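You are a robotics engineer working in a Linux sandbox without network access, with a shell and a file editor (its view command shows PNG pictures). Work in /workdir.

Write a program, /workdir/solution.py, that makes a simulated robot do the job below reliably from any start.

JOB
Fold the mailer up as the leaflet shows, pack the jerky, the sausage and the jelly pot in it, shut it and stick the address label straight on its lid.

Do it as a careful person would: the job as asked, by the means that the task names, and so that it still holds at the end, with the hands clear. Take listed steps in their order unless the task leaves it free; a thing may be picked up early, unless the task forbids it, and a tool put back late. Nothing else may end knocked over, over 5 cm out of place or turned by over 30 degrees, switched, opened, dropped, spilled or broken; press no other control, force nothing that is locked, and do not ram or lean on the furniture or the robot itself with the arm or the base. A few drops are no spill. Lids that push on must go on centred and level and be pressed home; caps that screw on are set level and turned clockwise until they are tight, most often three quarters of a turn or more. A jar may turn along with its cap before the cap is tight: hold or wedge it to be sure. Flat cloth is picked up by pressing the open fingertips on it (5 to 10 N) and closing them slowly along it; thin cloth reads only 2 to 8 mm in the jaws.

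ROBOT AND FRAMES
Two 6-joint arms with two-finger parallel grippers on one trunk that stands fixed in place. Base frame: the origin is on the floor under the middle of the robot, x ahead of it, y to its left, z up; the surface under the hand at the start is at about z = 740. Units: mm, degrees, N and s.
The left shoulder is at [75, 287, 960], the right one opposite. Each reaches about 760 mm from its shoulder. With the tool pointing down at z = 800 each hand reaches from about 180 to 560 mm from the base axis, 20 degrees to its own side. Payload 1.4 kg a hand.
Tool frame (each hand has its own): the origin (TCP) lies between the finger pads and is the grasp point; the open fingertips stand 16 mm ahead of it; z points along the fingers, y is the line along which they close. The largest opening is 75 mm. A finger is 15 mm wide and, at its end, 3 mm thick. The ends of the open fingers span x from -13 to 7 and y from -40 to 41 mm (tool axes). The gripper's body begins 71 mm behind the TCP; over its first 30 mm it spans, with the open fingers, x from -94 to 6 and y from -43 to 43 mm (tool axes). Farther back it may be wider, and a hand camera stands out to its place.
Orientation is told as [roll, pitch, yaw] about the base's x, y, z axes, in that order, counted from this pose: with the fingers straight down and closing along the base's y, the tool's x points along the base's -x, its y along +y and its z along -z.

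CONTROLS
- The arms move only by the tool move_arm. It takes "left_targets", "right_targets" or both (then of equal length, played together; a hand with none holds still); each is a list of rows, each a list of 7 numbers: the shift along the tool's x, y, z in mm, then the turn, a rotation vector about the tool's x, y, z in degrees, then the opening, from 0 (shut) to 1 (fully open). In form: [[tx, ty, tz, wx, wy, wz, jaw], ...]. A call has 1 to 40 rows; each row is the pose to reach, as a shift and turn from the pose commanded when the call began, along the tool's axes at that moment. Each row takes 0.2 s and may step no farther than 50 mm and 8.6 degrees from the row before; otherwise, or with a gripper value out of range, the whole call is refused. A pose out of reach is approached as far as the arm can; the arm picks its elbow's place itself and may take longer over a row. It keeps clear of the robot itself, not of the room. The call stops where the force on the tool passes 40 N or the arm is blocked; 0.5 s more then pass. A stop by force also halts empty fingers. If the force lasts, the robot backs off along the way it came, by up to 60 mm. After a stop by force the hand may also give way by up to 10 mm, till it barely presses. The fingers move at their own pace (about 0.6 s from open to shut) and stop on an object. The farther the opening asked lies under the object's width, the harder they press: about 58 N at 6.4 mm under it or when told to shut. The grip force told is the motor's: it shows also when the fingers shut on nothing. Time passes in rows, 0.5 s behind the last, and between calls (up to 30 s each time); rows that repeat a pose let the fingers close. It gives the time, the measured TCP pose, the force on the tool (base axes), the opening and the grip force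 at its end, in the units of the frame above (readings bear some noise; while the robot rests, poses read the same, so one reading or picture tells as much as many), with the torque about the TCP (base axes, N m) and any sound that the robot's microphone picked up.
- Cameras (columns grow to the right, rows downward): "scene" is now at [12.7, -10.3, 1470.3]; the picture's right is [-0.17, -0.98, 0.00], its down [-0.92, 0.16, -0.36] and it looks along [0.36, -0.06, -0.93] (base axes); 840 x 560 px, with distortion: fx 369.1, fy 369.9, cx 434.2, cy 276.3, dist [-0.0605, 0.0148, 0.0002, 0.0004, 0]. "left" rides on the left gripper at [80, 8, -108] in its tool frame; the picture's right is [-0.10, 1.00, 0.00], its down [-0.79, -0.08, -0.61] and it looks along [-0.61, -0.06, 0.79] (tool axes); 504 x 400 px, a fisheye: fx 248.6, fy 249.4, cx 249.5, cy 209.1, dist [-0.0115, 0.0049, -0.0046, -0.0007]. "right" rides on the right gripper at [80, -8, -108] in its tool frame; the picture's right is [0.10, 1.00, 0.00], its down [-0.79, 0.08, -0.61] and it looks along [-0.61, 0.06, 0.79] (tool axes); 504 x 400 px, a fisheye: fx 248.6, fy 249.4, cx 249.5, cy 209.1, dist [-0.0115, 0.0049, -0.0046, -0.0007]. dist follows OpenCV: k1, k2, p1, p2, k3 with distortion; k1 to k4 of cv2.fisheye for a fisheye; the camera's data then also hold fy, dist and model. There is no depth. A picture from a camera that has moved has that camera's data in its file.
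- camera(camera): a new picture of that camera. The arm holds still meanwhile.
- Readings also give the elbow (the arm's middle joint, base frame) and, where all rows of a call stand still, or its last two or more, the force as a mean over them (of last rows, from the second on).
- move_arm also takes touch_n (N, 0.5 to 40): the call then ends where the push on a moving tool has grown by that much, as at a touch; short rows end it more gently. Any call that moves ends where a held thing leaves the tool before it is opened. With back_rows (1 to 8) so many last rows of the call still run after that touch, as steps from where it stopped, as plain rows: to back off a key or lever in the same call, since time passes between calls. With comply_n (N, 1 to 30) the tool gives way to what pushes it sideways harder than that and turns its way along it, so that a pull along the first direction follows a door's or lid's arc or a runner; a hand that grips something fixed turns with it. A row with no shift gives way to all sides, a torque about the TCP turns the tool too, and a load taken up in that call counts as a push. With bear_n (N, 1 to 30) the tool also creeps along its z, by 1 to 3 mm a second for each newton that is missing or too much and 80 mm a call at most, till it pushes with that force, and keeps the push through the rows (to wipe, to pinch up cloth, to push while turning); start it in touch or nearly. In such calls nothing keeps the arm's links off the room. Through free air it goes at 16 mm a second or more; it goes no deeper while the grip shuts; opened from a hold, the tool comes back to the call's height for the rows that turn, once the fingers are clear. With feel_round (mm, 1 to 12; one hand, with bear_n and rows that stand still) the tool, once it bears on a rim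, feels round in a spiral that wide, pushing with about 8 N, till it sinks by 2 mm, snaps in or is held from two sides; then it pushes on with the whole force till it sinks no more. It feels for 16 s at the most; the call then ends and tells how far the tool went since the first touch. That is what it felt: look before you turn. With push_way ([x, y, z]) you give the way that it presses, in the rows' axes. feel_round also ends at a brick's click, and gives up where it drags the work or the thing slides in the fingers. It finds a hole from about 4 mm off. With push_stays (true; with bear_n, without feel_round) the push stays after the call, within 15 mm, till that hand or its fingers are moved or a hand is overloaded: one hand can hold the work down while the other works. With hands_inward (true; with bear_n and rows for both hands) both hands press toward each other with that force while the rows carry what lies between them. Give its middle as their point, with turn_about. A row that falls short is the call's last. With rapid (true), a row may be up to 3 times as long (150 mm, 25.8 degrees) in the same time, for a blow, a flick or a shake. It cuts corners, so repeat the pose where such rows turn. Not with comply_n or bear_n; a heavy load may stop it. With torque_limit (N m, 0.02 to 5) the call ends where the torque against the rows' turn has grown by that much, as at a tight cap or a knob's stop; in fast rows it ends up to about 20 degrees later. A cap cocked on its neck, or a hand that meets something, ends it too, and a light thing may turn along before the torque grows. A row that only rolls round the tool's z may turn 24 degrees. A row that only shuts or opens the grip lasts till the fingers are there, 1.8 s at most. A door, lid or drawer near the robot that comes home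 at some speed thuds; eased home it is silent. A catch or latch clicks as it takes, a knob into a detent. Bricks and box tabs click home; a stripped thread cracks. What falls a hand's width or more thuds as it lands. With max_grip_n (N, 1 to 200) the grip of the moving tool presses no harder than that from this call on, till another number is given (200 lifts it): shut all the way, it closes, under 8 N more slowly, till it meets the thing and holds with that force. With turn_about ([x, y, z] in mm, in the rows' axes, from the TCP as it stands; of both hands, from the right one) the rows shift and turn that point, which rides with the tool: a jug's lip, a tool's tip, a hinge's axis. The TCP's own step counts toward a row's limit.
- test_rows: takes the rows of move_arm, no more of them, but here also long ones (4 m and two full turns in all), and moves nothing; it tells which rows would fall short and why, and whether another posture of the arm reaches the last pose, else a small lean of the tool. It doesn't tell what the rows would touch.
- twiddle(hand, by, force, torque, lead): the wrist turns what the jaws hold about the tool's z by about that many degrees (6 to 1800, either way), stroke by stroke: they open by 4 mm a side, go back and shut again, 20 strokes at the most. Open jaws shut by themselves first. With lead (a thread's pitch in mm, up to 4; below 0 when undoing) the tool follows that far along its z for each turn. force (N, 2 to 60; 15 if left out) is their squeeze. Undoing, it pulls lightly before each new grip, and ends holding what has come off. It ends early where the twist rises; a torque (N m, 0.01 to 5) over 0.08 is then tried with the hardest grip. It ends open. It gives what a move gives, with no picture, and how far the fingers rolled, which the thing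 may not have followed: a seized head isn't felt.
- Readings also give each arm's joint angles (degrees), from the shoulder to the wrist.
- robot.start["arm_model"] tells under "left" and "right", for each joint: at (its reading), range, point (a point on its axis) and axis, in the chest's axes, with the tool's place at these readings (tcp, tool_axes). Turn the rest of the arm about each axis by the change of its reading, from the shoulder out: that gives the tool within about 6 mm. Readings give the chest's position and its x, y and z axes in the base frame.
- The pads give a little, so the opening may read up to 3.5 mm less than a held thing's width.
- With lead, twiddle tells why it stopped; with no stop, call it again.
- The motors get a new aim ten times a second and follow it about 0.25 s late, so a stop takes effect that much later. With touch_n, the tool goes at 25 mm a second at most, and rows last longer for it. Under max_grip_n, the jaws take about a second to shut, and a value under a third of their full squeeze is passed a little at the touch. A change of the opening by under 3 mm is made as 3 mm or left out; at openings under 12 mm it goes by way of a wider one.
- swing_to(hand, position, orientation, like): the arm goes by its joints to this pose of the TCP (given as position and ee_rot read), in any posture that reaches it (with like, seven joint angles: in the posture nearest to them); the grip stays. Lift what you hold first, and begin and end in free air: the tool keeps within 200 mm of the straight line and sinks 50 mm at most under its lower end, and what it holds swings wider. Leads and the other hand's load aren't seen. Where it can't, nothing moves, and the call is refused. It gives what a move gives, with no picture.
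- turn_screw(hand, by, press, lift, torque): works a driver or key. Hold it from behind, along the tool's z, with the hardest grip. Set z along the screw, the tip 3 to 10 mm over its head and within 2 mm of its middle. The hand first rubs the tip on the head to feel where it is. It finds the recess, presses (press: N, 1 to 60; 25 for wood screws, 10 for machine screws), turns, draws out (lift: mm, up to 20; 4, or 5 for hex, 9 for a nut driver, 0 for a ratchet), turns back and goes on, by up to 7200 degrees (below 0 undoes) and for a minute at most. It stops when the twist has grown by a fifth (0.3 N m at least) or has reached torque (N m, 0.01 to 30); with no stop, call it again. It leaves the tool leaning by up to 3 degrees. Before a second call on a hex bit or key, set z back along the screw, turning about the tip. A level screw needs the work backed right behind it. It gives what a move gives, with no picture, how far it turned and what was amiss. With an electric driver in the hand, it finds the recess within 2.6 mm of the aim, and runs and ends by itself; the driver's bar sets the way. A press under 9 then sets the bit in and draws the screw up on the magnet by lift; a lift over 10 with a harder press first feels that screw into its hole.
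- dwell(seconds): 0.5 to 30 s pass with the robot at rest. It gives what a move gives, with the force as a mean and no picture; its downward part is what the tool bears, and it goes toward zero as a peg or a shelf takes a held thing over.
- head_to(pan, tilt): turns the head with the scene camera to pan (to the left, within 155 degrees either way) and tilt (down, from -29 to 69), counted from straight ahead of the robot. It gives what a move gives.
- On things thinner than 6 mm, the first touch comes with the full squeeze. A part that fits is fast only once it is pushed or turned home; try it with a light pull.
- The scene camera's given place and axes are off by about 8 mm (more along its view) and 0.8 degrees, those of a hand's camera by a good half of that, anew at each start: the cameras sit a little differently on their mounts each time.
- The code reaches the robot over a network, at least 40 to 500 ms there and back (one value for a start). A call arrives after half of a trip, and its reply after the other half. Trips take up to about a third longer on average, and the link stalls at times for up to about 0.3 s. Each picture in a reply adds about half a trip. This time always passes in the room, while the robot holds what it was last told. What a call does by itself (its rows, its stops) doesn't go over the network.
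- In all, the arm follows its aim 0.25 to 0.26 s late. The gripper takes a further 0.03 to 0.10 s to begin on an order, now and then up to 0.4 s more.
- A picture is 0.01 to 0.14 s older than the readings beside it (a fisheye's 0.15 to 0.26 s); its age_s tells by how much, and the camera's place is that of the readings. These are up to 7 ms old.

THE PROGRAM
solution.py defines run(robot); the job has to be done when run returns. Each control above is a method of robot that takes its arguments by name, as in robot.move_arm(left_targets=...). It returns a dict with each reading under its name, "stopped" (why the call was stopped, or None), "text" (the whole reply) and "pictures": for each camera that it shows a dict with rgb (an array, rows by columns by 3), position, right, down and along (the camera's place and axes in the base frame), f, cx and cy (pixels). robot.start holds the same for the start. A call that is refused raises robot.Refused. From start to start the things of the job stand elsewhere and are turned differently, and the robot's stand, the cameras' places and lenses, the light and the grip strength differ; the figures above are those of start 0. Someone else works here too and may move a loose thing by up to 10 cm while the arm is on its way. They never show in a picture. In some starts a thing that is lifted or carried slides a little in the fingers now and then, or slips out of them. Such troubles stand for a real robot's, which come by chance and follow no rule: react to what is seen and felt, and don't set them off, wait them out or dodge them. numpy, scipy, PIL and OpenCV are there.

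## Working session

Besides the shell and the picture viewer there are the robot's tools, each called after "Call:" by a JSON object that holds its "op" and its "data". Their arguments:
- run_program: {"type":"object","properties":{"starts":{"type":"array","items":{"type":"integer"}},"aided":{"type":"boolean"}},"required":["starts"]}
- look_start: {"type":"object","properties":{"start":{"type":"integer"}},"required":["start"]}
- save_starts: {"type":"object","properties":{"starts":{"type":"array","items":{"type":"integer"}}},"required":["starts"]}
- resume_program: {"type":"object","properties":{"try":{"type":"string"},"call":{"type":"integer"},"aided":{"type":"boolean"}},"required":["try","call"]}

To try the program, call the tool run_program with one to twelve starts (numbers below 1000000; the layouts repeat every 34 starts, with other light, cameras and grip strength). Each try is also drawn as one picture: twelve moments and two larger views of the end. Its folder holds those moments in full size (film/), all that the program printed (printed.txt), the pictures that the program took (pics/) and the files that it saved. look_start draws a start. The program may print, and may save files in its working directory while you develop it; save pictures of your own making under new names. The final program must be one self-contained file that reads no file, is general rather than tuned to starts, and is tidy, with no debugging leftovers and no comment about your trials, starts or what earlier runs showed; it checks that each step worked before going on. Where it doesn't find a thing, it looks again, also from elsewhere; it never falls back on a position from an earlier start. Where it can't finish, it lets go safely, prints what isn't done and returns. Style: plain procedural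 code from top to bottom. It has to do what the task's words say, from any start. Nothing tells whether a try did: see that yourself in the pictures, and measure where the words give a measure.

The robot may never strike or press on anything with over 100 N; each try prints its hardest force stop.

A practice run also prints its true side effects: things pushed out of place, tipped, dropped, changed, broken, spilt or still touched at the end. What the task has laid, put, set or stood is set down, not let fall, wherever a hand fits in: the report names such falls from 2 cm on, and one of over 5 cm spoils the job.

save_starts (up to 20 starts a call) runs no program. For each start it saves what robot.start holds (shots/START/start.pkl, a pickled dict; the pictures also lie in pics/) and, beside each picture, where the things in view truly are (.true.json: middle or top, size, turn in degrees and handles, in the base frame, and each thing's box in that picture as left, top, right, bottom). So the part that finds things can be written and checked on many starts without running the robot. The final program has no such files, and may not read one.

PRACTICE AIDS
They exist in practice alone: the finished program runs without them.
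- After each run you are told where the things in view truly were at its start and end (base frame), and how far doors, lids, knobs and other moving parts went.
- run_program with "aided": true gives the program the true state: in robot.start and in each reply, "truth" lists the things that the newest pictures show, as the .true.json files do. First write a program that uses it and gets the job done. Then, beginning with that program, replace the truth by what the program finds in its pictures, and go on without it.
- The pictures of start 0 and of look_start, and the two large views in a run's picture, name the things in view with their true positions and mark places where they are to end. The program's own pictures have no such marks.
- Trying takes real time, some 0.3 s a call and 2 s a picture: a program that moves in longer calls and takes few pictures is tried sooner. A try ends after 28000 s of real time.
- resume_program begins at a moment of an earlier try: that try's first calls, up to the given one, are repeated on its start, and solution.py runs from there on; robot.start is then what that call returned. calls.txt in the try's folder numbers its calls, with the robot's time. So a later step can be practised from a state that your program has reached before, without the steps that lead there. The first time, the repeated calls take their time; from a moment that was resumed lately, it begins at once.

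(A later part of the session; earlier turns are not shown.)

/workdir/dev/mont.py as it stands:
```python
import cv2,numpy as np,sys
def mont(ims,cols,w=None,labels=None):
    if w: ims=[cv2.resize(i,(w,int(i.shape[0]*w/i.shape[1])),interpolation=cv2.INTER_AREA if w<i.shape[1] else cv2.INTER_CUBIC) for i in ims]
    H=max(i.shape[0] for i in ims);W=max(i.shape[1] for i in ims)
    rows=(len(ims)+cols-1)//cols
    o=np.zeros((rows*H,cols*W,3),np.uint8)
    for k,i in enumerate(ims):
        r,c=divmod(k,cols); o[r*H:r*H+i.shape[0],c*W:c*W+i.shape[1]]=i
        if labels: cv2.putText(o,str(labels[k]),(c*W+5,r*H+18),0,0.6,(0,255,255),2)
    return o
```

```bash
cd /workdir; cat src/1_core.py src/7_label.py src/9_run.py
```

```text
"""Fold a mailer from its flat blank, pack three foods in it, shut it and label it.

The arms and cameras are first calibrated on the flat blank. From then on a jointed model of the
card is fitted to the pictures before and after each step. Units: mm, degrees, N.
A pose is (TCP position, tool axes as columns, jaw gap), where None keeps what is commanded.
Mailer axes: origin on the table under the middle of the floor, x to its right, y to its lid.
"""
import re
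from contextlib import suppress
from itertools import product
from types import SimpleNamespace

import cv2
import numpy as np
from scipy.ndimage import map_coordinates
from scipy.optimize import least_squares
from scipy.spatial.transform import Rotation

S = SimpleNamespace()  # all that is known about the robot and the things
X, Y, Z = np.eye(3)
TABLE_Z = 740.0
SIDE = {'left': 1, 'right': -1}
OTHER = {'left': 'right', 'right': 'left'}


class Failure(Exception):
    """A step cannot be done."""


# ---------------------------------------------------------------- geometry

def vec(*values):
    return np.array(values, float)


def unit(v):
    return v / np.linalg.norm(v, axis=-1, keepdims=True)


def cos_sin(angle):
    return np.cos(np.radians(angle)), np.sin(np.radians(angle))


def wrap(angle):
    return (angle + 180) % 360 - 180


def rot(axis, angle):
    x, y, z = axis
    c, s = cos_sin(angle)
    k = np.array([[0, -z, y], [z, 0, -x], [-y, x, 0]])
    return np.eye(3) + s * k + (1 - c) * k @ k


def from_turn(turn):
    return Rotation.from_rotvec(turn, degrees=True).as_matrix()


def to_turn(R):
    return Rotation.from_matrix(R).as_rotvec(degrees=True)


def frame(z, x):
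    """Tool axes with the fingers along z and the camera's side toward x."""
    z = unit(z)
    x = unit(x - z * (x @ z))
    return np.column_stack([x, np.cross(z, x), z])


def tilted(way, tilt, camera_side):
    """Tool axes that point down, with the fingertips leading toward `way` by `tilt`."""
    c, s = cos_sin(tilt)
    return frame(way * s - Z * c, camera_side * (1, 1, 0))


def tip(point, R, gap=None, x=0, y=0):
    """The pose that puts the spot (x, y) of the fingertips' plane at `point`."""
    return point - R @ vec(x, y, TIP[2]), R, gap


def against(point, normal, R):
    """The pose whose shut fingertips touch a panel's middle plane at `point`, pushing along `normal`."""
    return tip(point - normal * (1.5 + np.abs(normal @ R) @ (6.5, 3, 0)), R, 0)


# ---------------------------------------------------------------- arms

DOWN = np.diag([-1.0, 1, -1])
TIP = vec(0, 0, 16)
OPEN = 75
LIMITS = vec([-148, 173], [-88, 118], [40, 175], [-88, 88], [2, 178], [-118, 118])
STIFFNESS = vec(80, 80, 80, 10, 10, 10)  # N m / rad
LEVERS = vec(.5, .5, .45, .25, .18, .06)  # about the longest lever of the fingertips at each joint, m
SAG = vec(0, 1.8, 0, 3.5, 4.5, 4.5)  # unread bend of each joint per metre of the hand's lever
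HAND_BALLS = vec([90, 0, -118, 22], [-44, 0, -115, 32], [-44, 0, -170, 34], [-77, 37, -67, 22], [-77, -37, -67, 22],
                 [-4, 46, -55, 14], [-4, -46, -55, 14])  # x, y, z and radius in the tool's frame
# An arm's errors: six joint offsets, a shift of the whole arm, shift and turn of its camera.
ARM_SPREAD = vec(1, 1, 1, 3, 3, 3, 15, 6, 5, 5, 5, 5, .5, .5, .5)


def shoulder(hand):
    return vec(60, 300 * SIDE[hand], 960)


def forward(hand, q):
    """TCP position, tool axes and Jacobian (per radian, in metres) at these joint angles."""
    s = SIDE[hand]
    links = ((-s * Z, q[0], (20, 0, 0)), (Y, q[1], (0, 0, 264)), (Y, q[2] - 90, (245, 0, 60)),
             (Y, q[3] - 90, (0, 0, -74)), (s * X, q[4] - 90, (0, 0, 0)), (s * Z, q[5], (-44, 0, -166.3)))
    p, R, points, axes = shoulder(hand), np.eye(3), [], []
    for axis, angle, link in links:
        points.append(p)
        axes.append(R @ axis)
        R = R @ rot(axis, angle)
        p = p + R @ link
    return p, R @ DOWN, np.hstack([np.cross(axes, p - points) / 1000, axes]).T


def inverse(hand, p, R):
    """Joint angles for a pose. Beyond reach the elbow comes out stretched, outside its limits."""
    s = SIDE[hand]
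    d = p - R @ vec(44, 0, 166.3) - shoulder(hand)
    bearing = np.degrees(np.arctan2(d[1], d[0]))
    m = rot(Z, -bearing) @ R @ DOWN
    pitch, roll = np.degrees(np.arctan2([m[0, 2], m[1, 0]], [m[2, 2], m[1, 1]]))
    swing = np.degrees(np.arcsin(np.clip(-m[1, 2], -1, 1)))
    wrist = vec(np.hypot(d[0], d[1]) - 20, 0, d[2]) + rot(Y, pitch) @ vec(0, 0, 74)
    upper, fore = 264, np.hypot(245, 60)
    bend = np.arccos(np.clip((wrist @ wrist - upper ** 2 - fore ** 2) / (2 * upper * fore), -1, 1))
    lift = np.degrees(np.arctan2(wrist[0], wrist[2]) - np.arctan2(fore * np.sin(bend), upper + fore * np.cos(bend)))
    elbow = np.degrees(bend + np.arctan2(60, 245))
    return vec(-s * bearing, lift, elbow, wrap(pitch - lift - elbow + 180), 90 + s * swing, s * roll)


def torques(R, jacobian, force, at):
    return jacobian.T @ np.r_[force, np.cross(R @ at / 1000, force)]


def joint_error(hand, q, errors):
    _, R, jacobian = forward(hand, q)
    return errors[:6] + SAG * torques(R, jacobian, -Z, vec(-20, 0, -90))


def true_pose(hand, q, errors):
    """Where the tool truly is when its motors read q."""
    p, R, _ = forward(hand, q + joint_error(hand, q, errors))
    return p + errors[6:9], R


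def true_joints(hand, pose):
    return inverse(hand, pose[0] - S.errors[hand][6:9], pose[1])


def motor_joints(hand, pose):
    q = true_joints(hand, pose)
    return q - joint_error(hand, q, S.errors[hand])


def reachable(hand, pose):
    """The pose itself, or else the one within the joints' limits that turns the tool least about its fingertips."""
    p, R, gap = pose
    q, low, high = motor_joints(hand, pose), LIMITS[:, 0] + 1, LIMITS[:, 1] - 1
    if np.all((low <= q) & (q <= high)):
        return pose

    def miss(q):
        at, axes = true_pose(hand, q, S.errors[hand])
        return np.r_[at + axes @ TIP - p - R @ TIP, .4 * to_turn(R.T @ axes)]

    q = least_squares(miss, q.clip(low + 1, high - 1), bounds=(low, high), ftol=1e-3).x
    return *true_pose(hand, q, S.errors[hand]), gap


def margin(hand, pose):
    """How far the nearest joint stays from its limit; below zero the pose is out of reach."""
    q = true_joints(hand, pose)
    q = np.array([q, q - S.errors[hand][:6]])
    return min((q - LIMITS[:, 0]).min(), (LIMITS[:, 1] - q).min())


def room_from_walls(p, R):
    """The hand's room from the leaflet ahead and from the wall on the left."""
    return S.walls - ((p + HAND_BALLS[:, :3] @ R.T)[:, :2] + HAND_BALLS[:, 3:]).max(0)


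def ease(hand, pose):
    """The least of the joints' margin and the hand's room from the walls and from the shelf that carries the arms."""
    p, R, _ = forward(hand, motor_joints(hand, pose))
    x, y, z = (p + HAND_BALLS[:, :3] @ R.T).T
    outside = np.linalg.norm(np.clip([x - 152, np.abs(y) - 440, np.abs(z - 832) - 40], 0, None), axis=0)
    return min(margin(hand, pose), (outside - HAND_BALLS[:, 3]).min() - 18, *room_from_walls(*pose[:2]))


def read_pose(hand):
    turn = Rotation.from_euler('xyz', S.reply[hand + '_ee_rot'], degrees=True)
    return vec(*S.reply[hand + '_position']), turn.as_matrix() @ DOWN


def read_joints(hand):
    return inverse(hand, *read_pose(hand))


def jaw_gap(hand):
    return S.reply[hand + '_finger_gap']


def where(hand, at=TIP):
    """The true place of a point of the tool."""
    p, R = true_pose(hand, read_joints(hand), S.errors[hand])
    return p + R @ at


def commanded(hand):
    p, R, gap = S.command[hand]
    return *true_pose(hand, inverse(hand, p, R), S.errors[hand]), gap


def lean(hand, pose, force, at=TIP):
    """The pose to command so that the soft arm stands at `pose` and pushes with `force`."""
    q = true_joints(hand, reachable(hand, pose))
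    _, R, jacobian = forward(hand, q)
    p, R, _ = forward(hand, q + np.degrees(torques(R, jacobian, force, at) / STIFFNESS))
    return p + S.errors[hand][6:9], R, pose[2]


def call(control, **arguments):
    try:
        reply = getattr(S.robot, control)(**arguments)
    except S.robot.Refused as refusal:
        raise Failure(f'{control} was refused: {refusal}') from refusal
    if 'left_position' in reply:
        S.reply = {key: value for key, value in reply.items() if key != 'pictures'}
    S.clicks += str(reply.get('heard')).count('click')
    return reply


def dwell(seconds):
    call('dwell', seconds=seconds)


def rows_between(hand, start, goal, count):
    """Motor poses at even steps of a straight move."""
    (p, R, gap), twist = start, to_turn(start[1].T @ goal[1])
    poses = [(p + (goal[0] - p) * share, R @ from_turn(twist * share), gap + (goal[2] - gap) * share)
             for share in np.linspace(0, 1, count + 1)]
    return [(*forward(hand, motor_joints(hand, reachable(hand, pose)))[:2], pose[2]) for pose in poses]


def steps_needed(start, goal, step, turn):
    return max(np.linalg.norm(goal[0] - start[0]) / step, np.linalg.norm(to_turn(start[1].T @ goal[1])) / turn)


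def cut_into_rows(paths, step, turn):
    """Rows for the hands' paths, played together, each with the number of its way point."""
    now, rows = {hand: commanded(hand) for hand in paths}, []
    for number, goals in enumerate(zip(*paths.values())):
        goal = {hand: reachable(hand, [old if new is None else new for old, new in zip(now[hand], pose)])
                for hand, pose in zip(paths, goals)}
        fewest = int(max(steps_needed(now[hand], goal[hand], step, turn) for hand in paths)) + 1
        for count in (fewest, fewest + 1, 2 * fewest + 1, 6 * fewest):
            legs = [rows_between(hand, now[hand], goal[hand], count) for hand in paths]
            if max(steps_needed(a, b, 49, 8.4) for leg in legs for a, b in zip(leg, leg[1:])) < 1:
                break
        rows += [(number, dict(zip(paths, row))) for row in list(zip(*legs))[1:]]
        now = goal
    return rows


def send(rows, options):
    """One move_arm call; tells why it ended early, or None."""
    targets = {}
    for hand in rows[0]:
        p0, R0, _ = S.command[hand]
        targets[hand + '_targets'] = [[*(R0.T @ (p - p0)).tolist(), *to_turn(R0.T @ R).tolist(),
                                       float(np.clip(gap / OPEN, 0, 1))] for p, R, gap in (row[hand] for row in rows)]
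    reply = call('move_arm', **targets, **options)
    short = [int(re.search(r'\d+', reply[key])[0]) for key in reply if 'out of reach' in key]
    S.command.update(rows[min(short, default=0) - 1])  # a row that falls short is the call's last
    if reply['stopped']:
        S.command = {hand: (*read_pose(hand), S.command[hand][2]) for hand in SIDE}
    S.adrift.update(SIDE if reply['stopped'] else rows[0] if short else ())
    return reply['stopped'] or ('out of reach' if short else None)


def move_hands(paths, step=30, turn=8, **options):
    """Take one or both hands through their way points; tells why they stopped early, or None."""
    resting = {hand: [commanded(hand)] for hand in SIDE if hand not in paths}
    for _ in range(3):
        rows, stop = cut_into_rows(paths, step, turn), None
        while rows and not stop:
            batch, rows = rows[:40], rows[40:]
            stop = send([row for _, row in batch], options)
        if stop and resting:  # a stop also takes the push off a hand that holds the card down
            send([row for _, row in cut_into_rows(resting, 10, turn)], {})
        if not stop or 'left the tool' not in stop:
            break
        # Card that slides between the jaws is reported as a lost load: go on from that row.
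        reached = min(batch, key=lambda item: sum(
            np.linalg.norm(p - S.command[hand][0]) + abs(gap - jaw_gap(hand)) for hand, (p, _, gap) in item[1].items()))
        paths = {hand: path[reached[0]:] for hand, path in paths.items()}
    return stop


def move(hand, *poses, **options):
    return move_hands({hand: list(poses)}, **options)


def jaws(hand, gap, force=200):
    move(hand, (None, None, gap), max_grip_n=force)


def follow(hand, poses, limit):
    """Push something along: overshoot each pose by as much as the joints give way just then, up to `limit` N."""
    for pose in poses:
        give = inverse(hand, *S.command[hand][:2]) - read_joints(hand)
        most = 1 + np.degrees(limit * LEVERS / STIFFNESS)
        p, R, _ = forward(hand, true_joints(hand, reachable(hand, pose)) + give / max(1, np.abs(give / most).max()))
        move(hand, (p + S.errors[hand][6:9], R, pose[2]), step=15)


def realign(hand):
    """After a stop the commanded pose is known only roughly: in free air, name it outright."""
    if hand in S.adrift:
        p, R, _ = S.command[hand]
        with suppress(Failure):
            call('swing_to', hand=hand, position=p.tolist(),
                 orientation=Rotation.from_matrix(R @ DOWN).as_euler('xyz', degrees=True).tolist(),
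                 like=np.insert(inverse(hand, p, R), 2, 0).tolist())
            S.adrift.discard(hand)


def lift_off(*hands, height=100):
    """Take the push off these hands where they stand, and raise them."""
    poses = {hand: true_pose(hand, read_joints(hand), S.errors[hand]) for hand in hands}
    if not move_hands({hand: [(p + 3 * Z, R, None), (p + height * Z, R, None)] for hand, (p, R) in poses.items()}, step=20):
        for hand in hands:
            realign(hand)


def travel(hand, goal, height=0):
    """A long move, by the joints, with the fingertips no lower than at either end or than `height`."""
    def off_the_walls(p, R):
        return p + np.append(room_from_walls(p, R).clip(None, 0), 0)

    goal = reachable(hand, (off_the_walls(*goal[:2]), *goal[1:]))
    for _ in range(2):
        start, path = commanded(hand), []
        lowest = max(TABLE_Z + height, min((p + R @ TIP)[2] for p, R, _ in (start, goal)))
        q0, q1 = true_joints(hand, start), true_joints(hand, goal)
        for q in np.linspace(q0, q1, int(np.abs(q1 - q0).max() / 6) + 2):
            p, R, _ = forward(hand, q)
            p = off_the_walls(p + S.errors[hand][6:9], R)
            path.append((p + Z * max(0, lowest - (p + R @ TIP)[2]), R, None))
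        stop = move(hand, *path, goal, step=45)
        if not stop or np.linalg.norm(where(hand) - goal[0] - goal[1] @ TIP) < 25:
            return realign(hand)
        lift_off(hand, height=50)
    raise Failure(f'the {hand} hand could not get there: {stop}')


def park(*hands):
    """Put the open hands aside, the higher one first, where their cameras see the middle of the table."""
    for hand in sorted(hands, key=lambda hand: -where(hand)[2]):
        if where(hand)[2] < TABLE_Z + 40:
            lift_off(hand)
        outward = unit(vec(-.2, SIDE[hand], 0))
        travel(hand, tip(vec(350, 350 * SIDE[hand], 965), tilted(-outward, 30, outward), OPEN))


# ---------------------------------------------------------------- the label

LABEL_SPOT = vec(25, 0, 69)  # on the lid, beside the print
LABEL_REACH = 68  # of the held label beyond the fingertips
LABEL_DROOP = 5
LABELLING_X = 460


def push_mailer_away():
    """The hand that lays the label needs room before the mailer. Two fingertips push it there and square it."""
    way = rot(Z, 3) @ X
    for _ in range(4):
        lack, wall = LABELLING_X - S.box['x'], box_point(0, -68, 25)
        if lack < 15 and S.box['yaw'] > -93:
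            return

        def at(ahead, up=0, force=0):
            return lean('left', tip(wall + ahead * way + up * Z, tilted(way, 8, -way), 70), force * way)

        lack = np.clip(lack - 22, 0, 70)
        travel('left', at(-30, 85))
        move('left', at(-30), at(0, 0, 2), at(lack, 0, 2.5), step=12)
        move('left', at(lack - 25, 5), at(lack - 25, 85), step=20)
        S.box['x'], S.box['y'], _ = box_point(0, 0, 0) + (lack + 22) * way
        park('left')
        look('left')


def label_grip(way, point, tilt, swing, camera, gap):
    """The right hand's lower fingertip at `point`. The plane between the jaws dips toward `way`; the hand swings in it."""
    R = tilted(way, tilt, camera * np.cross(Z, way))
    upward = np.sign(R[2, 1])
    return tip(point, rot(upward * R[:, 1], swing) @ R, gap, y=-upward * gap / 2)


def taking_poses(grip, label):
    """Under the label's free end, up with it between the jaws, and off its backing."""
    way = label_way(label)
    end = label.place + THINGS['label'].face * Z - 42 * way
    return [label_grip(way, end + ahead * way + height * Z, *grip, gap) for ahead, height, gap in (
        (-12, 40, 45), (-12, -12, 45), (13, -20, 45), (13, -10, 45), (11, -2, 45), (13, 6, 45),
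        *((13, 6, gap) for gap in range(40, -1, -5)), (13, 6, 0), (18, 20, 0), (26, 40, 0), (30, 65, 0), (30, 78, 0))]


def laying_poses(grip, reach=LABEL_REACH, aside=0):
    """The label's far end onto the lid, the rest after it, and the fingers out from under it."""
    (c, s), far = cos_sin(50), 40
    return [label_grip(box_way(0, 1, 0), box_point(*(LABEL_SPOT + (aside, far - back, height))), tilt, *grip[1:], gap)
            for back, height, tilt, gap in (
                (reach * s, reach * c + 35, 50, 0), (reach * s, reach * c + 12, 50, 0), (reach * s, reach * c, 50, 0),
                (reach * .88, 30, 55, 0), (reach * .95, 16, 58, 0), (reach * .98, 7, 60, 0),
                (reach * .98, 7, 60, 8), (reach * .98, 7, 60, 16), (92, 7, 60, 16), (100, 70, 45, 16))]


def showing_pose(grip):
    return label_grip(box_way(0, 1, 0), box_point(25, -20, 150), 75, *grip[1:], 0)


def best_grip(label):
    """The ease, in taking and laying, of the best tilt, swing and camera's side for the label; and those."""
    options = []
    for grip in product((45, 40, 35, 30), range(-15, 46, 15), (1, -1)):
        poses = *taking_poses(grip, label), showing_pose(grip), *laying_poses(grip)
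        room = min(8, *(ease('right', pose) for pose in poses))
        options.append((3 * room + grip[0] - .3 * abs(grip[1]), room, grip))
    return max(options)[1:]


def shifted(thing, shift):
    return SimpleNamespace(place=thing.place + shift, turn=thing.turn)


def way_out_for_feeder(label):
    """How far to the right the feeder has to slide for its label to be within reach; None if it can stay."""
    right = np.cross(label_way(label), Z)
    shifts = [distance * right for distance in range(160, -1, -20)
              if not distance or label.place[1] - distance > S.table.right + 90]
    eases = [best_grip(shifted(label, shift))[0] for shift in shifts]
    return shifts[np.argmax(eases)] if eases[-1] < min(-3, max(eases)) else None


def slide_feeder(label, shift):
    """Push the feeder that carries this label sideways with two fingertips."""
    way = unit(shift)
    side = label.place + 42 * label_way(label) - 60 * way + 25 * Z

    def at(ahead, up=0):
        return tip(side + ahead * way + up * Z, tilted(way, 25, way), 70, x=7)

    travel('right', at(-20, 85))
    move('right', at(-20), at(0), step=10)
    for _ in range(40):
        ahead = (where('right', vec(7, 0, TIP[2])) - side) @ way
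        if ahead > shift @ way - 7:
            break
        follow('right', [at(ahead + 10)], 25)
    move('right', at(ahead - 30), at(ahead - 30, 85), step=20)
    park('right')


def take_label():
    """Peel the label off its feeder; gives the grip, or None if the feeder was not where it was thought to be."""
    before = S.things['label']
    _, grip = best_grip(before)
    p, R, gap = taking_poses(grip, before)[0]
    travel('right', (p + vec(50, 0, 20), R, gap), 130)
    move('right', (p, R, gap))
    seen = find_thing(take_picture('right'), 'label', before.place, 60)
    if not seen or seen.score < .65:
        park('right')
        locate('label', before.place)
        return None
    S.things['label'] = seen
    if np.linalg.norm(seen.place - before.place) > 15 or abs(wrap(2 * (seen.turn - before.turn))) > 16:
        return None
    poses = taking_poses(grip, seen)
    move('right', *poses[1:3], step=10)
    move('right', *poses[3:], step=4)
    return grip


def held_label(grip):
    """Show the label to the scene camera: how far it is turned, reaches out and lies to the left, or None."""
    travel('right', showing_pose(grip), 150)
    view = take_picture('scene')
    p, R = true_pose('right', read_joints('right'), S.errors['right'])
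    upward, fingertips = R[:, 1] * np.sign(R[2, 1]), p + R @ TIP
    along = rot(upward, -grip[1]) @ R[:, 2]
    plane = np.column_stack([along, np.cross(upward, along), upward]) @ rot(Y, LABEL_DROOP)
    layers, middle = [colour(view, 'white')], fingertips + (LABEL_REACH - 42) * plane[:, 0]
    _, middle, turn = match(view, layers, label_stencil, middle, 24, range(-40, 41, 5), 3, plane)
    score, middle, turn = match(view, layers, label_stencil, middle, 6, turn + np.arange(-5, 5.1, .5), 1, plane)
    ahead, aside, _ = (middle - fingertips) @ plane @ rot(Z, turn)
    return (turn, np.clip(ahead + 42, 60, 80), aside) if score > .35 else None


def press_label(y, gap):
    """The left fingertips over the label and pressing on it: shut on its middle line, or open near its edges."""
    way = box_way(0, 1, 0) if gap else box_way(1, 0, 0)
    point, R = box_point(*(LABEL_SPOT + y * Y)), tilted(way, 35, -way)
    return tip(point + 12 * Z, R, gap), lean('left', tip(point, R, gap), -6 * Z)


def lay_label(grip):
    """Lay the label on the lid, true to its edges, and pin it while the fingers leave; tells whether it was held."""
    held = held_label(grip)
    if not held:
        return False
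    turn, reach, aside = held
    poses = laying_poses((grip[0], grip[1] - turn, grip[2]), reach, aside)
    move('right', *poses[:2], step=10)
    move('right', *poses[2:6], step=4)
    over, down = press_label(15, 0)
    beside = (over[0] + box_way(-130, 15, 25), *over[1:])
    travel('left', beside)
    move('left', over, step=20)
    move('left', down, step=10)
    move('right', *poses[6:9], step=3)
    move('left', over, beside, step=15)
    move('right', poses[9], step=15)
    return True


def stick_label():
    push_mailer_away()
    home = locate('label', S.things['label'].place)
    shift = way_out_for_feeder(home)
    if shift is not None:
        slide_feeder(home, shift)
        S.things['label'] = shifted(home, shift)
    for _ in range(4):
        grip = take_label()
        laid = grip and lay_label(grip)
        park('right')
        if laid:
            break
    else:
        raise Failure('the label could not be brought to the lid')
    for gap, rows in ((0, (0, -18, -36, 36)), (40, (36, 18, 0, -18, -36))):
        for y in rows:
            over, down = press_label(y, gap)
            move('left', over, step=20)
            move('left', down, down, over, step=10)
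    lift_off('left', height=60)
    park('left')
    if shift is not None:
        slide_feeder(S.things['label'], -shift)
    view = look('left', 'right')[0]
    label = find_thing(view, 'label', box_point(*LABEL_SPOT), 60, LABEL_SPOT[2] - THINGS['label'].face)
    if not label or abs(wrap(2 * (label.turn - S.box['yaw'] - 90))) > 10:
        raise Failure('the label is not seen to lie straight on the lid')


# ---------------------------------------------------------------- the job

STEPS = (
    ('finding the blank', calibrate),
    ('making room', make_room),
    ('laying out the blank', lay_out_blank),
    ('folding up the front wall', fold_front_wall),
    ('folding up the back wall', fold_back_wall),
    ('folding in the right ears', lambda: fold_ears('right')),
    ('locking the right side', lambda: fold_side('right')),
    ('folding in the left ears', lambda: fold_ears('left')),
    ('locking the left side', lambda: fold_side('left')),
    ('packing the sausage', lambda: pack('sausage')),
    ('packing the jerky', lambda: pack('jerky')),
    ('packing the jelly pot', lambda: pack('jelly pot')),
    ('folding in the wings of the lid', crease_wings),
    ('folding in the tuck flap', crease_flap),
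    ('shutting the lid', shut_lid),
    ('sticking the label on', stick_label),
)


def begin(robot):
    S.robot, S.reply = robot, robot.start
    S.command = {hand: (*read_pose(hand), min(OPEN, jaw_gap(hand))) for hand in SIDE}
    S.errors = {'scene': np.zeros(6), 'left': np.zeros(15), 'right': np.zeros(15)}
    S.adrift, S.things, S.packed, S.fixed, S.clicks = set(SIDE), {}, [], {}, 0
    S.walls, S.wariness = np.full(2, np.inf), dict.fromkeys(FOODS, 0)


def let_go():
    """Set down a food that the left hand may hold, and take both hands away."""
    if S.command['left'][2] == 0 and jaw_gap('left') > 25:
        p, R, _ = commanded('left')
        move('left', (p - Z * (where('left')[2] - TABLE_Z - 8), R, None), step=5, touch_n=8)
    move_hands({hand: [(None, None, np.clip(jaw_gap(hand) + 15, 35, OPEN))] for hand in SIDE})
    lift_off(*SIDE)
    park(*SIDE)


def run(robot):
    begin(robot)
    for number, (_, step) in enumerate(STEPS):
        try:
            step()
        except Failure as failure:
            print(f'Stopped: {failure}. Not done:', ', '.join(name for name, _ in STEPS[number:]))
            with suppress(Failure):
                let_go()
            return
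    print('The mailer is folded, packed, shut and labelled.')
```

```bash
cd /workdir; cat dev/harness.py dev/stub.py dev/ed.py dev/v.py; ls runs | tail -30
```

```text
import sys,os,glob,pickle,time,traceback; sys.path.insert(0,'/workdir/dev')
import numpy as np, cv2, main
from main import *
np.set_printoptions(precision=1,suppress=True,linewidth=200)
SH={'front':('front wall','F'),'back':('back wall','B'),'lid':('lid','lid'),'flap':('tuck flap','tf')}
for s in('left','right'):
    for a,b,c in(('front ear','front ear','fe'),('back ear','back ear','be'),('wing','lid wing','w'),('outer','outer wall','o'),('top','wall top','t'),('inner','inner wall','i')): SH[f'{s} {a}']=(f'{s} {b}',s[0]+c)
H=SimpleNamespace(n=0,truth={},now={},last={},verbose=0,dump=0,k=0)
def tang(n):
    t=H.now.get('mailer '+SH[n][0]); return t['now'] if t else None
def changes():
    o=[]; m=H.now.get('mailer')
    if m:
        v=(*m['centre'],m['yaw'],m['tilt'])
        if np.abs(np.subtract(v,H.last.get('M',0))).max()>1.5: H.last['M']=v; o.append('M%.0f,%.0f,%.0f y%.0f t%.0f'%(v[0],v[1],v[2]-741,v[3],v[4]))
    for n in SH:
        a=tang(n)
        if a is not None and abs(a-H.last.get(n,0))>1.4: H.last[n]=a; o.append(f'{SH[n][1]}={a:.0f}')
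    for n in FOODS+('address label','label feeder'):
        t=H.now.get(n)
        if t and n not in getattr(S,'packed',()):
            v=(*t['centre'],t['yaw'],t['tilt'])
            if np.abs(np.subtract(v,H.last.get(n,0))).max()>2: H.last[n]=v; o.append(n[:5]+'%.0f,%.0f,%.0f y%.0f t%.0f'%(v[0],v[1],v[2]-740,v[3],v[4]))
    return ' '.join(o)
def caller():
    f=[x for x in traceback.extract_stack() if x.filename.endswith('main.py') and x.name not in('call','send','move','move_hands','jaws','dwell','take_picture','travel','park','look','follow','lift_off','both_hands','<listcomp>')]
    return f'{f[-1].name[:12]}:{f[-1].lineno}' if f else ''
class Spy:
    def __init__(s,r): s.r=r; s.start=r.start; s.Refused=r.Refused
    def __getattr__(s,n):
        def f(**k):
            r=getattr(s.r,n)(**k); H.n+=1
            if r.get('truth') is not None: H.now={t['name']:t for t in r['truth']}; H.truth.update(H.now)
            c=changes(); x=[f'{k}:{r[k]}'[:150] for k in r if 'out of reach' in k or k=='heard']+([f"STOP {r['stopped']}"[:110]] if r.get('stopped') else [])
            if (c and n!='camera') or x or (H.verbose and n=='move_arm'):
                hs=[h for h in SIDE if h+'_targets' in k]; old=S.reply; t=''
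                if hs and hasattr(S,'box'):
                    S.reply=r; t=' '.join(f"{h[0]}{in_box(where(h)).round().astype(int)}g{jaw_gap(h):.0f}".replace('  ',' ') for h in hs); S.reply=old
                print(f"  {H.n} {caller()} {c}",t,*x)
            elif c: print(f"  {H.n} seen {c}")
            return r
        return f
def overlay(v,lines=True):
    im=v.rgb[...,::-1].copy(); g=np.log(.45)/np.log(np.clip(np.median(im)/255,.1,.8)); im=(255*(im/255.)**min(1,g)).astype(np.uint8)
    im=cv2.resize(im,None,fx=2,fy=2,interpolation=cv2.INTER_CUBIC); uv=project(v,card_points(S.box)[0])*2+.5
    for p in np.split(uv,RIM_ENDS)*lines: cv2.polylines(im,[(p*16).astype(np.int32)],True,(0,255,0),1,cv2.LINE_AA,4)
    return im
_look=main.look
def look(*a,**k):
    t0=time.process_time(); before=dict(S.box); V=_look(*a,**k); m=H.truth.get('mailer'); o=''
    if m:
        T={n:(H.truth.get('mailer '+SH[n][0]) or {}).get('now') for n in SH}
        o=f"err {S.box['x']-m['centre'][0]:.1f},{S.box['y']-m['centre'][1]:.1f},{wrap(S.box['yaw']-m['yaw']):.1f} "+' '.join(f"{SH[n][1]}={S.box[n]:.0f}/{T[n]:.0f}" for n in SH if T[n] is not None and (abs(S.box[n]-T[n])>3 or (n.replace(' ','_') in k or n in k) and abs(T[n]-before[n])>3))
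    else: o=f"{S.box['x']:.0f},{S.box['y']:.0f},{S.box['yaw']:.0f} "+' '.join(f"{SH[n][1]}={S.box[n]:.0f}" for n in SH if abs(S.box[n]-before[n])>3)
    print(f"  {H.n} LOOK {caller()} d{disagreement(V[0]):.3f} {time.process_time()-t0:.1f}s",o)
    est=dict(S.box)
    if H.cheat:
        for n in SH:
            if tang(n) is not None or SH[n][0] and H.truth.get('mailer '+SH[n][0]): S.box[n]=H.truth['mailer '+SH[n][0]]['now']
    if H.dump: pickle.dump(dict(before=before,after=est,a=a,k=k,table=S.table,truth=dict(H.truth),views=[{x:y for x,y in vars(v).items() if not(isinstance(y,np.ndarray) and y.ndim==2 and y.size>9)} for v in V]),open(f'look{H.n:04d}.pkl','wb'))
    return V
main.look=look
_ft=main.find_thing
def find_thing(view,name,*a,**k):
    f=_ft(view,name,*a,**k); t=H.now.get('address label' if name=='label' else name)
    print(f"  {H.n} find {name} {view.camera}",f and f"{f.score:.2f} "+(f"err {(f.place-t['centre'])[:2]} {wrap(2*(f.turn-t['yaw']-90*(name=='label')))/2*(name!='jelly pot'):.0f}" if t else f"{f.place[:2]} {f.turn}")); return f
main.find_thing=find_thing
_hl=main.held_label
def held_label(g):
    r=_hl(g); print('  held',g,r); return r
main.held_label=held_label
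def key(r): return vec(r['time'],sum(r['left_position']),sum(r['right_position']),sum(r['left_ee_rot']),sum(r['right_ee_rot']))
def drive(robot,stop=99,verbose=0,dump=1,steps=None,after=None,cheat=0):
    begin(Spy(robot)); k=0; out=sys.stdout; t00=time.time(); log=[]
    if robot.start['time']>0:
        d=lambda f:np.abs((vec(*map(float,os.path.basename(f)[:-4].split('_')))-key(robot.start))*[.5,3,3,3,3]).sum()-1e-5*(os.path.getmtime(f)-time.time())
        f=min(glob.glob('/workdir/dev/ck2/*.pkl'),key=d); a,b=pickle.load(open(f,'rb')); vars(S).update(a); vars(H).update(b); k=H.k; print('checkpoint',round(d(f),1),k,H.n)
    H.verbose=verbose; H.cheat=cheat; H.dump=dump; steps=steps or main.STEPS
    sys.stdout=open('log.txt','w')
    try:
        for i in range(k,len(steps)+1):
            H.k=i
            if i: pickle.dump(({k:v for k,v in vars(S).items() if k not in('robot','reply')},vars(H)),open('/workdir/dev/ck2/%.1f_%.1f_%.1f_%.1f_%.1f.pkl'%tuple(key(S.reply)),'wb'))
            log.append(f'{i}@{H.n}')
            if i>=min(stop,len(steps)): break
            print(f"== {i} {steps[i][0]} call {H.n} t{S.reply['time']:.0f} real {time.time()-t00:.0f}"); steps[i][1]()
        if after: after()
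    except Failure as e: print('FAILURE',e); log.append(f'FAILURE {e}')
    except Exception: traceback.print_exc(file=sys.stdout); log.append(traceback.format_exc()[-500:])
    finally: sys.stdout.close(); sys.stdout=out
    print(*log,f'real {time.time()-t00:.0f}s')
import sys; sys.path.insert(0,'/workdir/dev')
from harness import *
from harness import drive
def run(robot): drive(robot)
def sub(f,a,b,n=1):
    f='/workdir/src/'+f; s=open(f).read(); assert s.count(a)>=1,(f,a); assert n==0 or s.count(a)==1,('many',a); open(f,'w').write(s.replace(a,b))
def between(f,a,b,new):
    f='/workdir/src/'+f; s=open(f).read(); i=s.index(a); j=s.index(b,i+1) if b else len(s); open(f,'w').write(s[:i]+new+s[j:])
#!/usr/bin/env python3
"""v.py [run] [-c cam] [-n last n] [-s start idx] [-w width] [-k cols] [--crop x0,y0,x1,y1 (scene)]"""
import sys,glob,argparse,os;sys.path.insert(0,'/workdir/dev')
from mont import *
a=argparse.ArgumentParser();a.add_argument('run',nargs='?');a.add_argument('-c',default='');a.add_argument('-n',type=int,default=6);a.add_argument('-w',type=int,default=600);a.add_argument('-k',type=int,default=3);a.add_argument('--crop',default='220,90,640,400');a.add_argument('-i');a.add_argument('-o',default='a');a.add_argument('-f',action='store_true')
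a=a.parse_args()
ds=sorted(glob.glob('/workdir/runs/*'),key=lambda d:(int(os.path.basename(d).split('_')[0]),d))
d=[x for x in ds if os.path.basename(x).startswith(a.run)][-1] if a.run else ds[-1]
fs=sorted(glob.glob(d+('/film/*' if a.f else f'/pics/*{a.c}')+'.png'),key=lambda f:int(os.path.basename(f).split('_')[0]))
print(d,' '.join(os.path.basename(f)[:-4].replace('scene','s').replace('left','l').replace('right','r').replace('_','') for f in fs[-60:]))
if a.i: ids=[int(x) for x in a.i.split(',')]; fs=[f for f in fs if int(os.path.basename(f).split('_')[0]) in ids]
else: fs=fs[-a.n:]
x0,y0,x1,y1=map(int,a.crop.split(','))
ims=[]
for f in fs:
    im=cv2.imread(f)
    im=im[y0:y1,x0:x1] if im.shape[1]>600 else im[::-1,::-1]
    g=np.log(.45)/np.log(np.clip(np.median(im)/255,.1,.8)); ims.append((255*(im/255.)**min(1,g)).astype(np.uint8))
cv2.imwrite(f'/workdir/dev/{a.o}.png',mont(ims,min(a.k,len(ims)),a.w,[os.path.basename(f)[:-4] for f in fs]))
117_start58
117_start60
117_start61
117_start62
117_start63
117_start64
117_start66
117_start74
117_start81
117_start82
117_start83
117_start89
118_start100
118_start108
118_start123
118_start68
118_start69
118_start71
118_start73
118_start75
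118_start77
118_start92
118_start96
118_start99
119_start100
119_start108
119_start65
119_start73
119_start77
119_start99
```

```bash
cd /workdir; cat src/3_room.py | sed -n 1,175p; tail -60 runs/119_start108/log.txt | cut -c1-220
```

```text
# ---------------------------------------------------------------- finding and carrying the foods

GRIP_FORCE = 8
GRIP_HEIGHT = {'sausage': 9, 'jerky': 7, 'jelly pot': 14}  # of the fingertips over the thing's foot
GRIP_LEAN = {'sausage': 7, 'jerky': 0, 'jelly pot': 0}  # about the thing's length
MAP_CORNER, MAP_CELL, MAP_SHAPE = vec(0, -900), 4, (450, 250)


def locate(name, near=None):
    """Find a food or the label, near a place or anywhere on its side of the table, from several sides if need be."""
    hand = 'right' if name == 'label' else 'left'
    s, best = SIDE[hand], None
    region = ((450, s * 270), 380) if near is None else (near, 140)
    for spot, camera in product((None, (400, 330), (400, 130), (330, 480)), ('scene', hand)):
        if spot and camera == 'scene':
            travel(hand, tip(vec(spot[0], s * spot[1], 960), DOWN, OPEN))
        found = find_thing(take_picture(camera), name, *region)
        if found and found.place[0] < S.table.back and (not best or found.score > best.score):
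            best = found
        if best and best.score > (.65 if name == 'label' else .5):
            break
    if not best:
        raise Failure(f'the {name} was not found')
    S.things[name] = best
    return best


def locate_nearby(name):
    """Find a food with the left hand's camera near where it was, or else anywhere."""
    found = find_thing(take_picture('left'), name, S.things[name].place, 130)
    if not found or found.score < .5:
        park('left')
        return locate(name)
    S.things[name] = found
    return found


def rectangle(place, turn, length, width):
    corners = vec([1, 1, 0], [-1, 1, 0], [-1, -1, 0], [1, -1, 0]) * (length / 2, width / 2, 0)
    return place + corners @ rot(Z, turn).T


def footprint(name):
    return rectangle(S.things[name].place, S.things[name].turn, *THINGS[name].size[:2])


def label_way(label):
    """The direction from the label's free end, which faces the robot, into the feeder."""
    way = rot(Z, label.turn) @ X
    return way * np.sign(way[0])


def feeder_outline():
    label = S.things['label']
    return closed_line(rectangle(label.place + 42 * label_way(label), label.turn, 120, 120), 10)


def room_from(polygons):
    """A function that tells how far points on the table lie from the nearest of these polygons."""
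    taken = draw(MAP_SHAPE, [(polygon[:, :2] - MAP_CORNER) / MAP_CELL for polygon in polygons])
    distance = cv2.distanceTransform(1 - taken, cv2.DIST_L2, 5).clip(0, 100) * MAP_CELL
    return lambda points: sample(distance, (points[..., :2] - MAP_CORNER) / MAP_CELL)


def room_from_others(name):
    return room_from([footprint(other) for other in FOODS if other != name and other not in S.packed])


def holding_pose(name, place, R, lift=0):
    return tip(place + Z * (GRIP_HEIGHT[name] + lift), R)


def holding_ease(name, place, R, room, lifts=(0, 45, 90)):
    """The ease of coming down on a place with these tool axes; `room` is that from the other foods."""
    balls = holding_pose(name, place, R)[0] + HAND_BALLS[:, :3] @ R.T
    clear = np.maximum(room(balls), balls[:, 2] - TABLE_Z - 38) - HAND_BALLS[:, 3]
    return min(clear.min(), *(ease('left', holding_pose(name, place, R, lift)) for lift in lifts)) - S.wariness[name]


def closing_across(turn, tilt, leaning=0):
    """Tool axes that close across the direction `turn`."""
    way = rot(Z, turn) @ X
    return rot(-way, leaning) @ tilted(-way, tilt, way)


def grasps(name, tilts=(0, 10, 20), thing=None, least=4):
    """Tool axes with which the left hand can take a food where it lies, or as `thing` would lie; the best first."""
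    thing, room, options = thing or S.things[name], room_from_others(name), []
    fingers = rectangle(-6.5 * X, 0, 27, THINGS[name].size[1] + 28)
    for turn in range(0, 360, 20) if name == 'jelly pot' else (thing.turn, thing.turn + 180):
        finger_room = room(thing.place + fingers @ rot(Z, turn).T).min()
        for tilt in tilts:
            R = closing_across(turn, tilt, GRIP_LEAN[name])
            spare = holding_ease(name, thing.place, R, room)
            if spare > least:
                options.append((abs(tilt) - min(20, spare) - 4 * min(12, finger_room), R))
    return [R for _, R in sorted(options, key=lambda option: option[0])]


def grip_food():
    jaws('left', 0, GRIP_FORCE)
    dwell(.7)


def drag_nearer(name):
    """Take a food that no proper grasp reaches by one end, askew if need be, and drag it along the table."""
    thing, room, (length, width, _) = S.things[name], room_from_others(name), THINGS[name].size
    shift, options = 80 * unit(vec(430, 340, TABLE_Z) - thing.place), []
    for along, flip, skew, tilt in product((1, -1), (0, 180), range(-20, 21, 10), range(-30, 51, 10)):
        end = thing.place + rot(Z, thing.turn) @ X * along * .6 * (length - width)
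        R = closing_across(thing.turn + flip + skew, tilt)
        spare = min(holding_ease(name, end + share * shift, R, room, (0, 45)) for share in (0, .5, 1))
        options.append((10 * min(4, spare) - abs(skew) - abs(tilt) / 3, end, R))
    _, end, R = max(options, key=lambda option: option[0])
    travel('left', (*holding_pose(name, end, R, 45)[:2], OPEN), 100)
    move('left', holding_pose(name, end, R, 2), step=10)
    grip_food()
    move('left', holding_pose(name, end + shift, R, 2), step=10)
    jaws('left', OPEN)
    lift_off('left', height=70)
    thing.place = thing.place + shift


def pick(name, plan):
    """Take a food with the left hand. plan() gives the tool axes to use and what else goes with them."""
    width = THINGS[name].size[1]
    for _ in range(5):
        choice = plan()
        if not choice:
            return None
        R, place, turn = choice[0], S.things[name].place, S.things[name].turn
        travel('left', (*holding_pose(name, place, R, 60)[:2], min(OPEN, width + 22)), 100)
        seen = locate_nearby(name)
        turned = 0 if name == 'jelly pot' else wrap(2 * (seen.turn - turn)) / 2
        if np.linalg.norm(seen.place - place) > 15 or abs(turned) > 8:
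            continue
        R = rot(Z, turned) @ R
        over, down = (holding_pose(name, seen.place, R, lift) for lift in (40, 0))
        travel('left', (*over[:2], min(OPEN, width + 22)), 0 if np.linalg.norm(where('left') - place) < 100 else 100)
        trail = (where('left') - over[0] - R @ TIP) * (1, 1, 0)
        if move('left', (down[0] - .7 * trail, R, None), step=12):
            S.wariness[name] += 6  # something was in the way: the next grasp has to have more room
        if where('left')[2] < TABLE_Z + GRIP_HEIGHT[name] + 7:
            grip_food()
            if abs(jaw_gap('left') - width) < 9:
                move('left', holding_pose(name, seen.place, R, 48), step=15)
                if holds(name):
                    return rot(Z, -turned) @ R, *choice[1:]
            jaws('left', min(OPEN, width + 22))
        move('left', holding_pose(name, seen.place, R, 90))
        locate_nearby(name)
    raise Failure(f'the {name} could not be picked up')


def holds(name):
    return abs(jaw_gap('left') - THINGS[name].size[1]) < 12


def lies_in(name, keep_out):
    return keep_out(closed_line(footprint(name), 10)).min() < 4


def free_spot(name, keep_out):
    """A grasp for a food and the handiest place outside `keep_out` where that grasp can set it."""
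    thing, others = S.things[name], room_from_others(name)
    outline = closed_line(footprint(name), 15) - thing.place
    places = vec(450, 450, TABLE_Z) + square(260, 13).reshape(-1, 3)
    options = []
    for turn in [0] if name == 'jelly pot' else np.arange(0, 180, 15):
        points = places[:, None] + outline @ rot(Z, turn).T
        on_table = (points[..., 0].min(1) > S.table.front + 8) & (points[..., 1].max(1) < S.table.left - 12) & \
                   (points[..., 0].max(1) < S.table.back - 15)
        room = np.minimum(keep_out(points).min(1) - 12, others(points).min(1) - 30)
        cost = np.abs(np.hypot(*(places - shoulder('left'))[:, :2].T) - 350).clip(110) - 3 * room.clip(0, 12) + \
            .15 * np.linalg.norm(places - thing.place, axis=1)
  476 right_back_w:1483  r[106 126 137]g0
  477 right_back_w:1484 B=87 r[105 102 139]g0
  478 right_back_w:1484 B=90 r[105 91 147]g0
  479 right_back_w:1484 B=92 lid=-8 r[106 83 149]g0
  480 right_back_w:1484 lid=-4 r[106 76 150]g0
  481 right_back_w:1484 lid=0 rw=-1 r[107 69 151]g0
  482 right_back_w:1484 M453,149,0 y-97 t0 r[108 62 154]g0
  483 right_back_w:1484 M450,149,0 y-99 t0 r[109 56 154]g0
  484 right_back_w:1484 M446,148,0 y-101 t0 lid=2 r[101 45 153]g0
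  486 right_back_w:1486 B=89 lid=-8 r[183 116 136]g0
  487 right_back_w:1487  r[195 20 164]g0
  488 right_front_:1498 ro=48 ri=10 r[ 81 -105 108]g0
  489 right_front_:1499 M458,151,0 y-93 t0 F=86 ro=13 rt=79 ri=21 r[ 82 -72 46]g0
  490 right_front_:1500 ro=27 ri=10 r[ 82 -96 107]g0
  493 LOOK right_walls:1595 d0.005 0.7s err -5.2,8.2,0.9 B=83/88 lid=-1/-8 ro=49/27 rt=21/79 ri=31/10
  494 regain_side:1553 rt=43 r[158 -13 130]g75
  495 regain_side:1554 M459,154,0 y-91 t0 B=88 rbe=90 ro=90 rt=20 ri=6 r[69 -5 69]g62
  496 roll_down:1539 F=83 rfe=82 rbe=88 ro=55 rt=58 ri=18 r[120  3 45]g39
  497 release_floo:1442 M487,220,12 y-97 t6 F=74 B=86 lfe=-28 rfe=73 ro=25 rt=66 jelly600,346,19 y-99 t0 l[-62 -20 108]g0
  498 lock_side:1567 M496,233,14 y-97 t7 ro=20 jelly604,347,19 y-103 t0 r[91 24 24]g34
  499 lock_side:1568  r[92 24 24]g34
  500 lock_side:1567  r[92 25 24]g34
  501 lock_side:1568  r[92 25 24]g34
  502 lock_side:1571  r[92 25 24]g34
  503 lock_side:1572 M509,240,23 y-97 t13 ro=15 rt=71 ri=15 r[86 33 26]g34
  504 lock_side:1574  r[86 33 26]g34
  505 lock_side:1575 M512,238,22 y-99 t12 ro=9 ri=20 r[87 32 20]g34
  506 lock_side:1576 M515,236,19 y-100 t9 ro=8 rt=67 ri=26 r[93 33 10]g34
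  507 lock_side:1577  r[92 33 10]g34
  508 lock_side:1578 M510,233,19 y-99 t9 r[94 34 16]g34
  509 lock_side:1574  r[94 34 16]g34
  510 lock_side:1575  r[95 34 17]g34
  511 lock_side:1576 M508,230,18 y-100 t9 rt=69 r[99 30 9]g34
  512 lock_side:1577  r[98 30 9]g34
  513 lock_side:1578 M506,229,18 y-100 t9 ro=9 r[98 33 16]g34
  514 lock_side:1574  r[98 33 16]g34
  515 lock_side:1575  r[98 33 16]g34
  516 lock_side:1576 M507,227,18 y-100 t9 r[100 31  9]g34
  517 lock_side:1577  r[100 31  9]g34
  518 lock_side:1578 ro=11 r[100 34 17]g34
  519 lock_side:1574  r[99 34 17]g34
  520 lock_side:1575  r[99 34 17]g34
  521 lock_side:1576 ro=10 ri=27 r[100 31  8]g34
  522 lock_side:1577  r[100 31  9]g34
  523 lock_side:1578 M505,225,18 y-100 t10 ri=25 r[100 33 15]g34
  524 lock_side:1574  r[100 33 16]g34
  525 lock_side:1575  r[100 33 15]g34
  526 lock_side:1576 ri=28 r[99 30 9]g34
  527 lock_side:1577  r[101 29  9]g34
  528 lock_side:1578 ri=26 r[101 32 15]g34
  529 lock_side:1582 M513,239,19 y-102 t11 ro=18 rt=44 ri=15 r[101 32 18]g75
  530 lock_side:1583 ro=23 rt=36 ri=13 r[ 99 35 109]g75
  531 fold_side:1642  l[-187 -110 223]g75
  532 fold_side:1642  r[514 -82 224]g75
  537 LOOK fold_side:1645 d0.090 4.7s err 2.0,-0.5,-4.5 F=84/74 B=90/86 lid=-19/-9 rfe=90/73 ro=14/23 rt=87/36 ri=88/13
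  542 LOOK roll_down_ag:1619 d0.076 7.5s err 4.2,4.8,-4.2 F=64/74 B=93/86 lid=-25/-9 lfe=-24/-28 rfe=90/73 ro=11/23 rt=14/36 ri=41/13
  543 hold_down:1231 lbe=-19 l[-45 -15 111]g0
  544 hold_down:1233 M513,239,19 y-103 t9 B=84 lid=-9 l[-46 -12 29]g0
  545 hold_down:1234 M513,238,19 y-104 t16 F=86 B=74 lo=16 lt=2 l[-47 -11 21]g0
FAILURE the left hand did not get down to the floor of the mailer
```

```bash
cd /workdir; python dev/v.py 118_start92 -i 749,753,755,760 -k 2 -w 600 --crop 300,0,840,400
```

```text
/workdir/runs/118_start92 251r 292s 294l 326s 328l 330r 340s 342l 344r 353s 355l 357r 404s 406r 424s 426r 461s 463r 482s 484l 486r 533s 535l 569s 571l 589s 591l 593r 596l 611s 613l 616l 631s 633l 636l 651s 653l 670s 672l 674r 686s 688l 690r 700s 702l 704r 737s 739l 741r 746s 748l 749s 753r 755s 760r 762s 767r 769s 774r 776s
```

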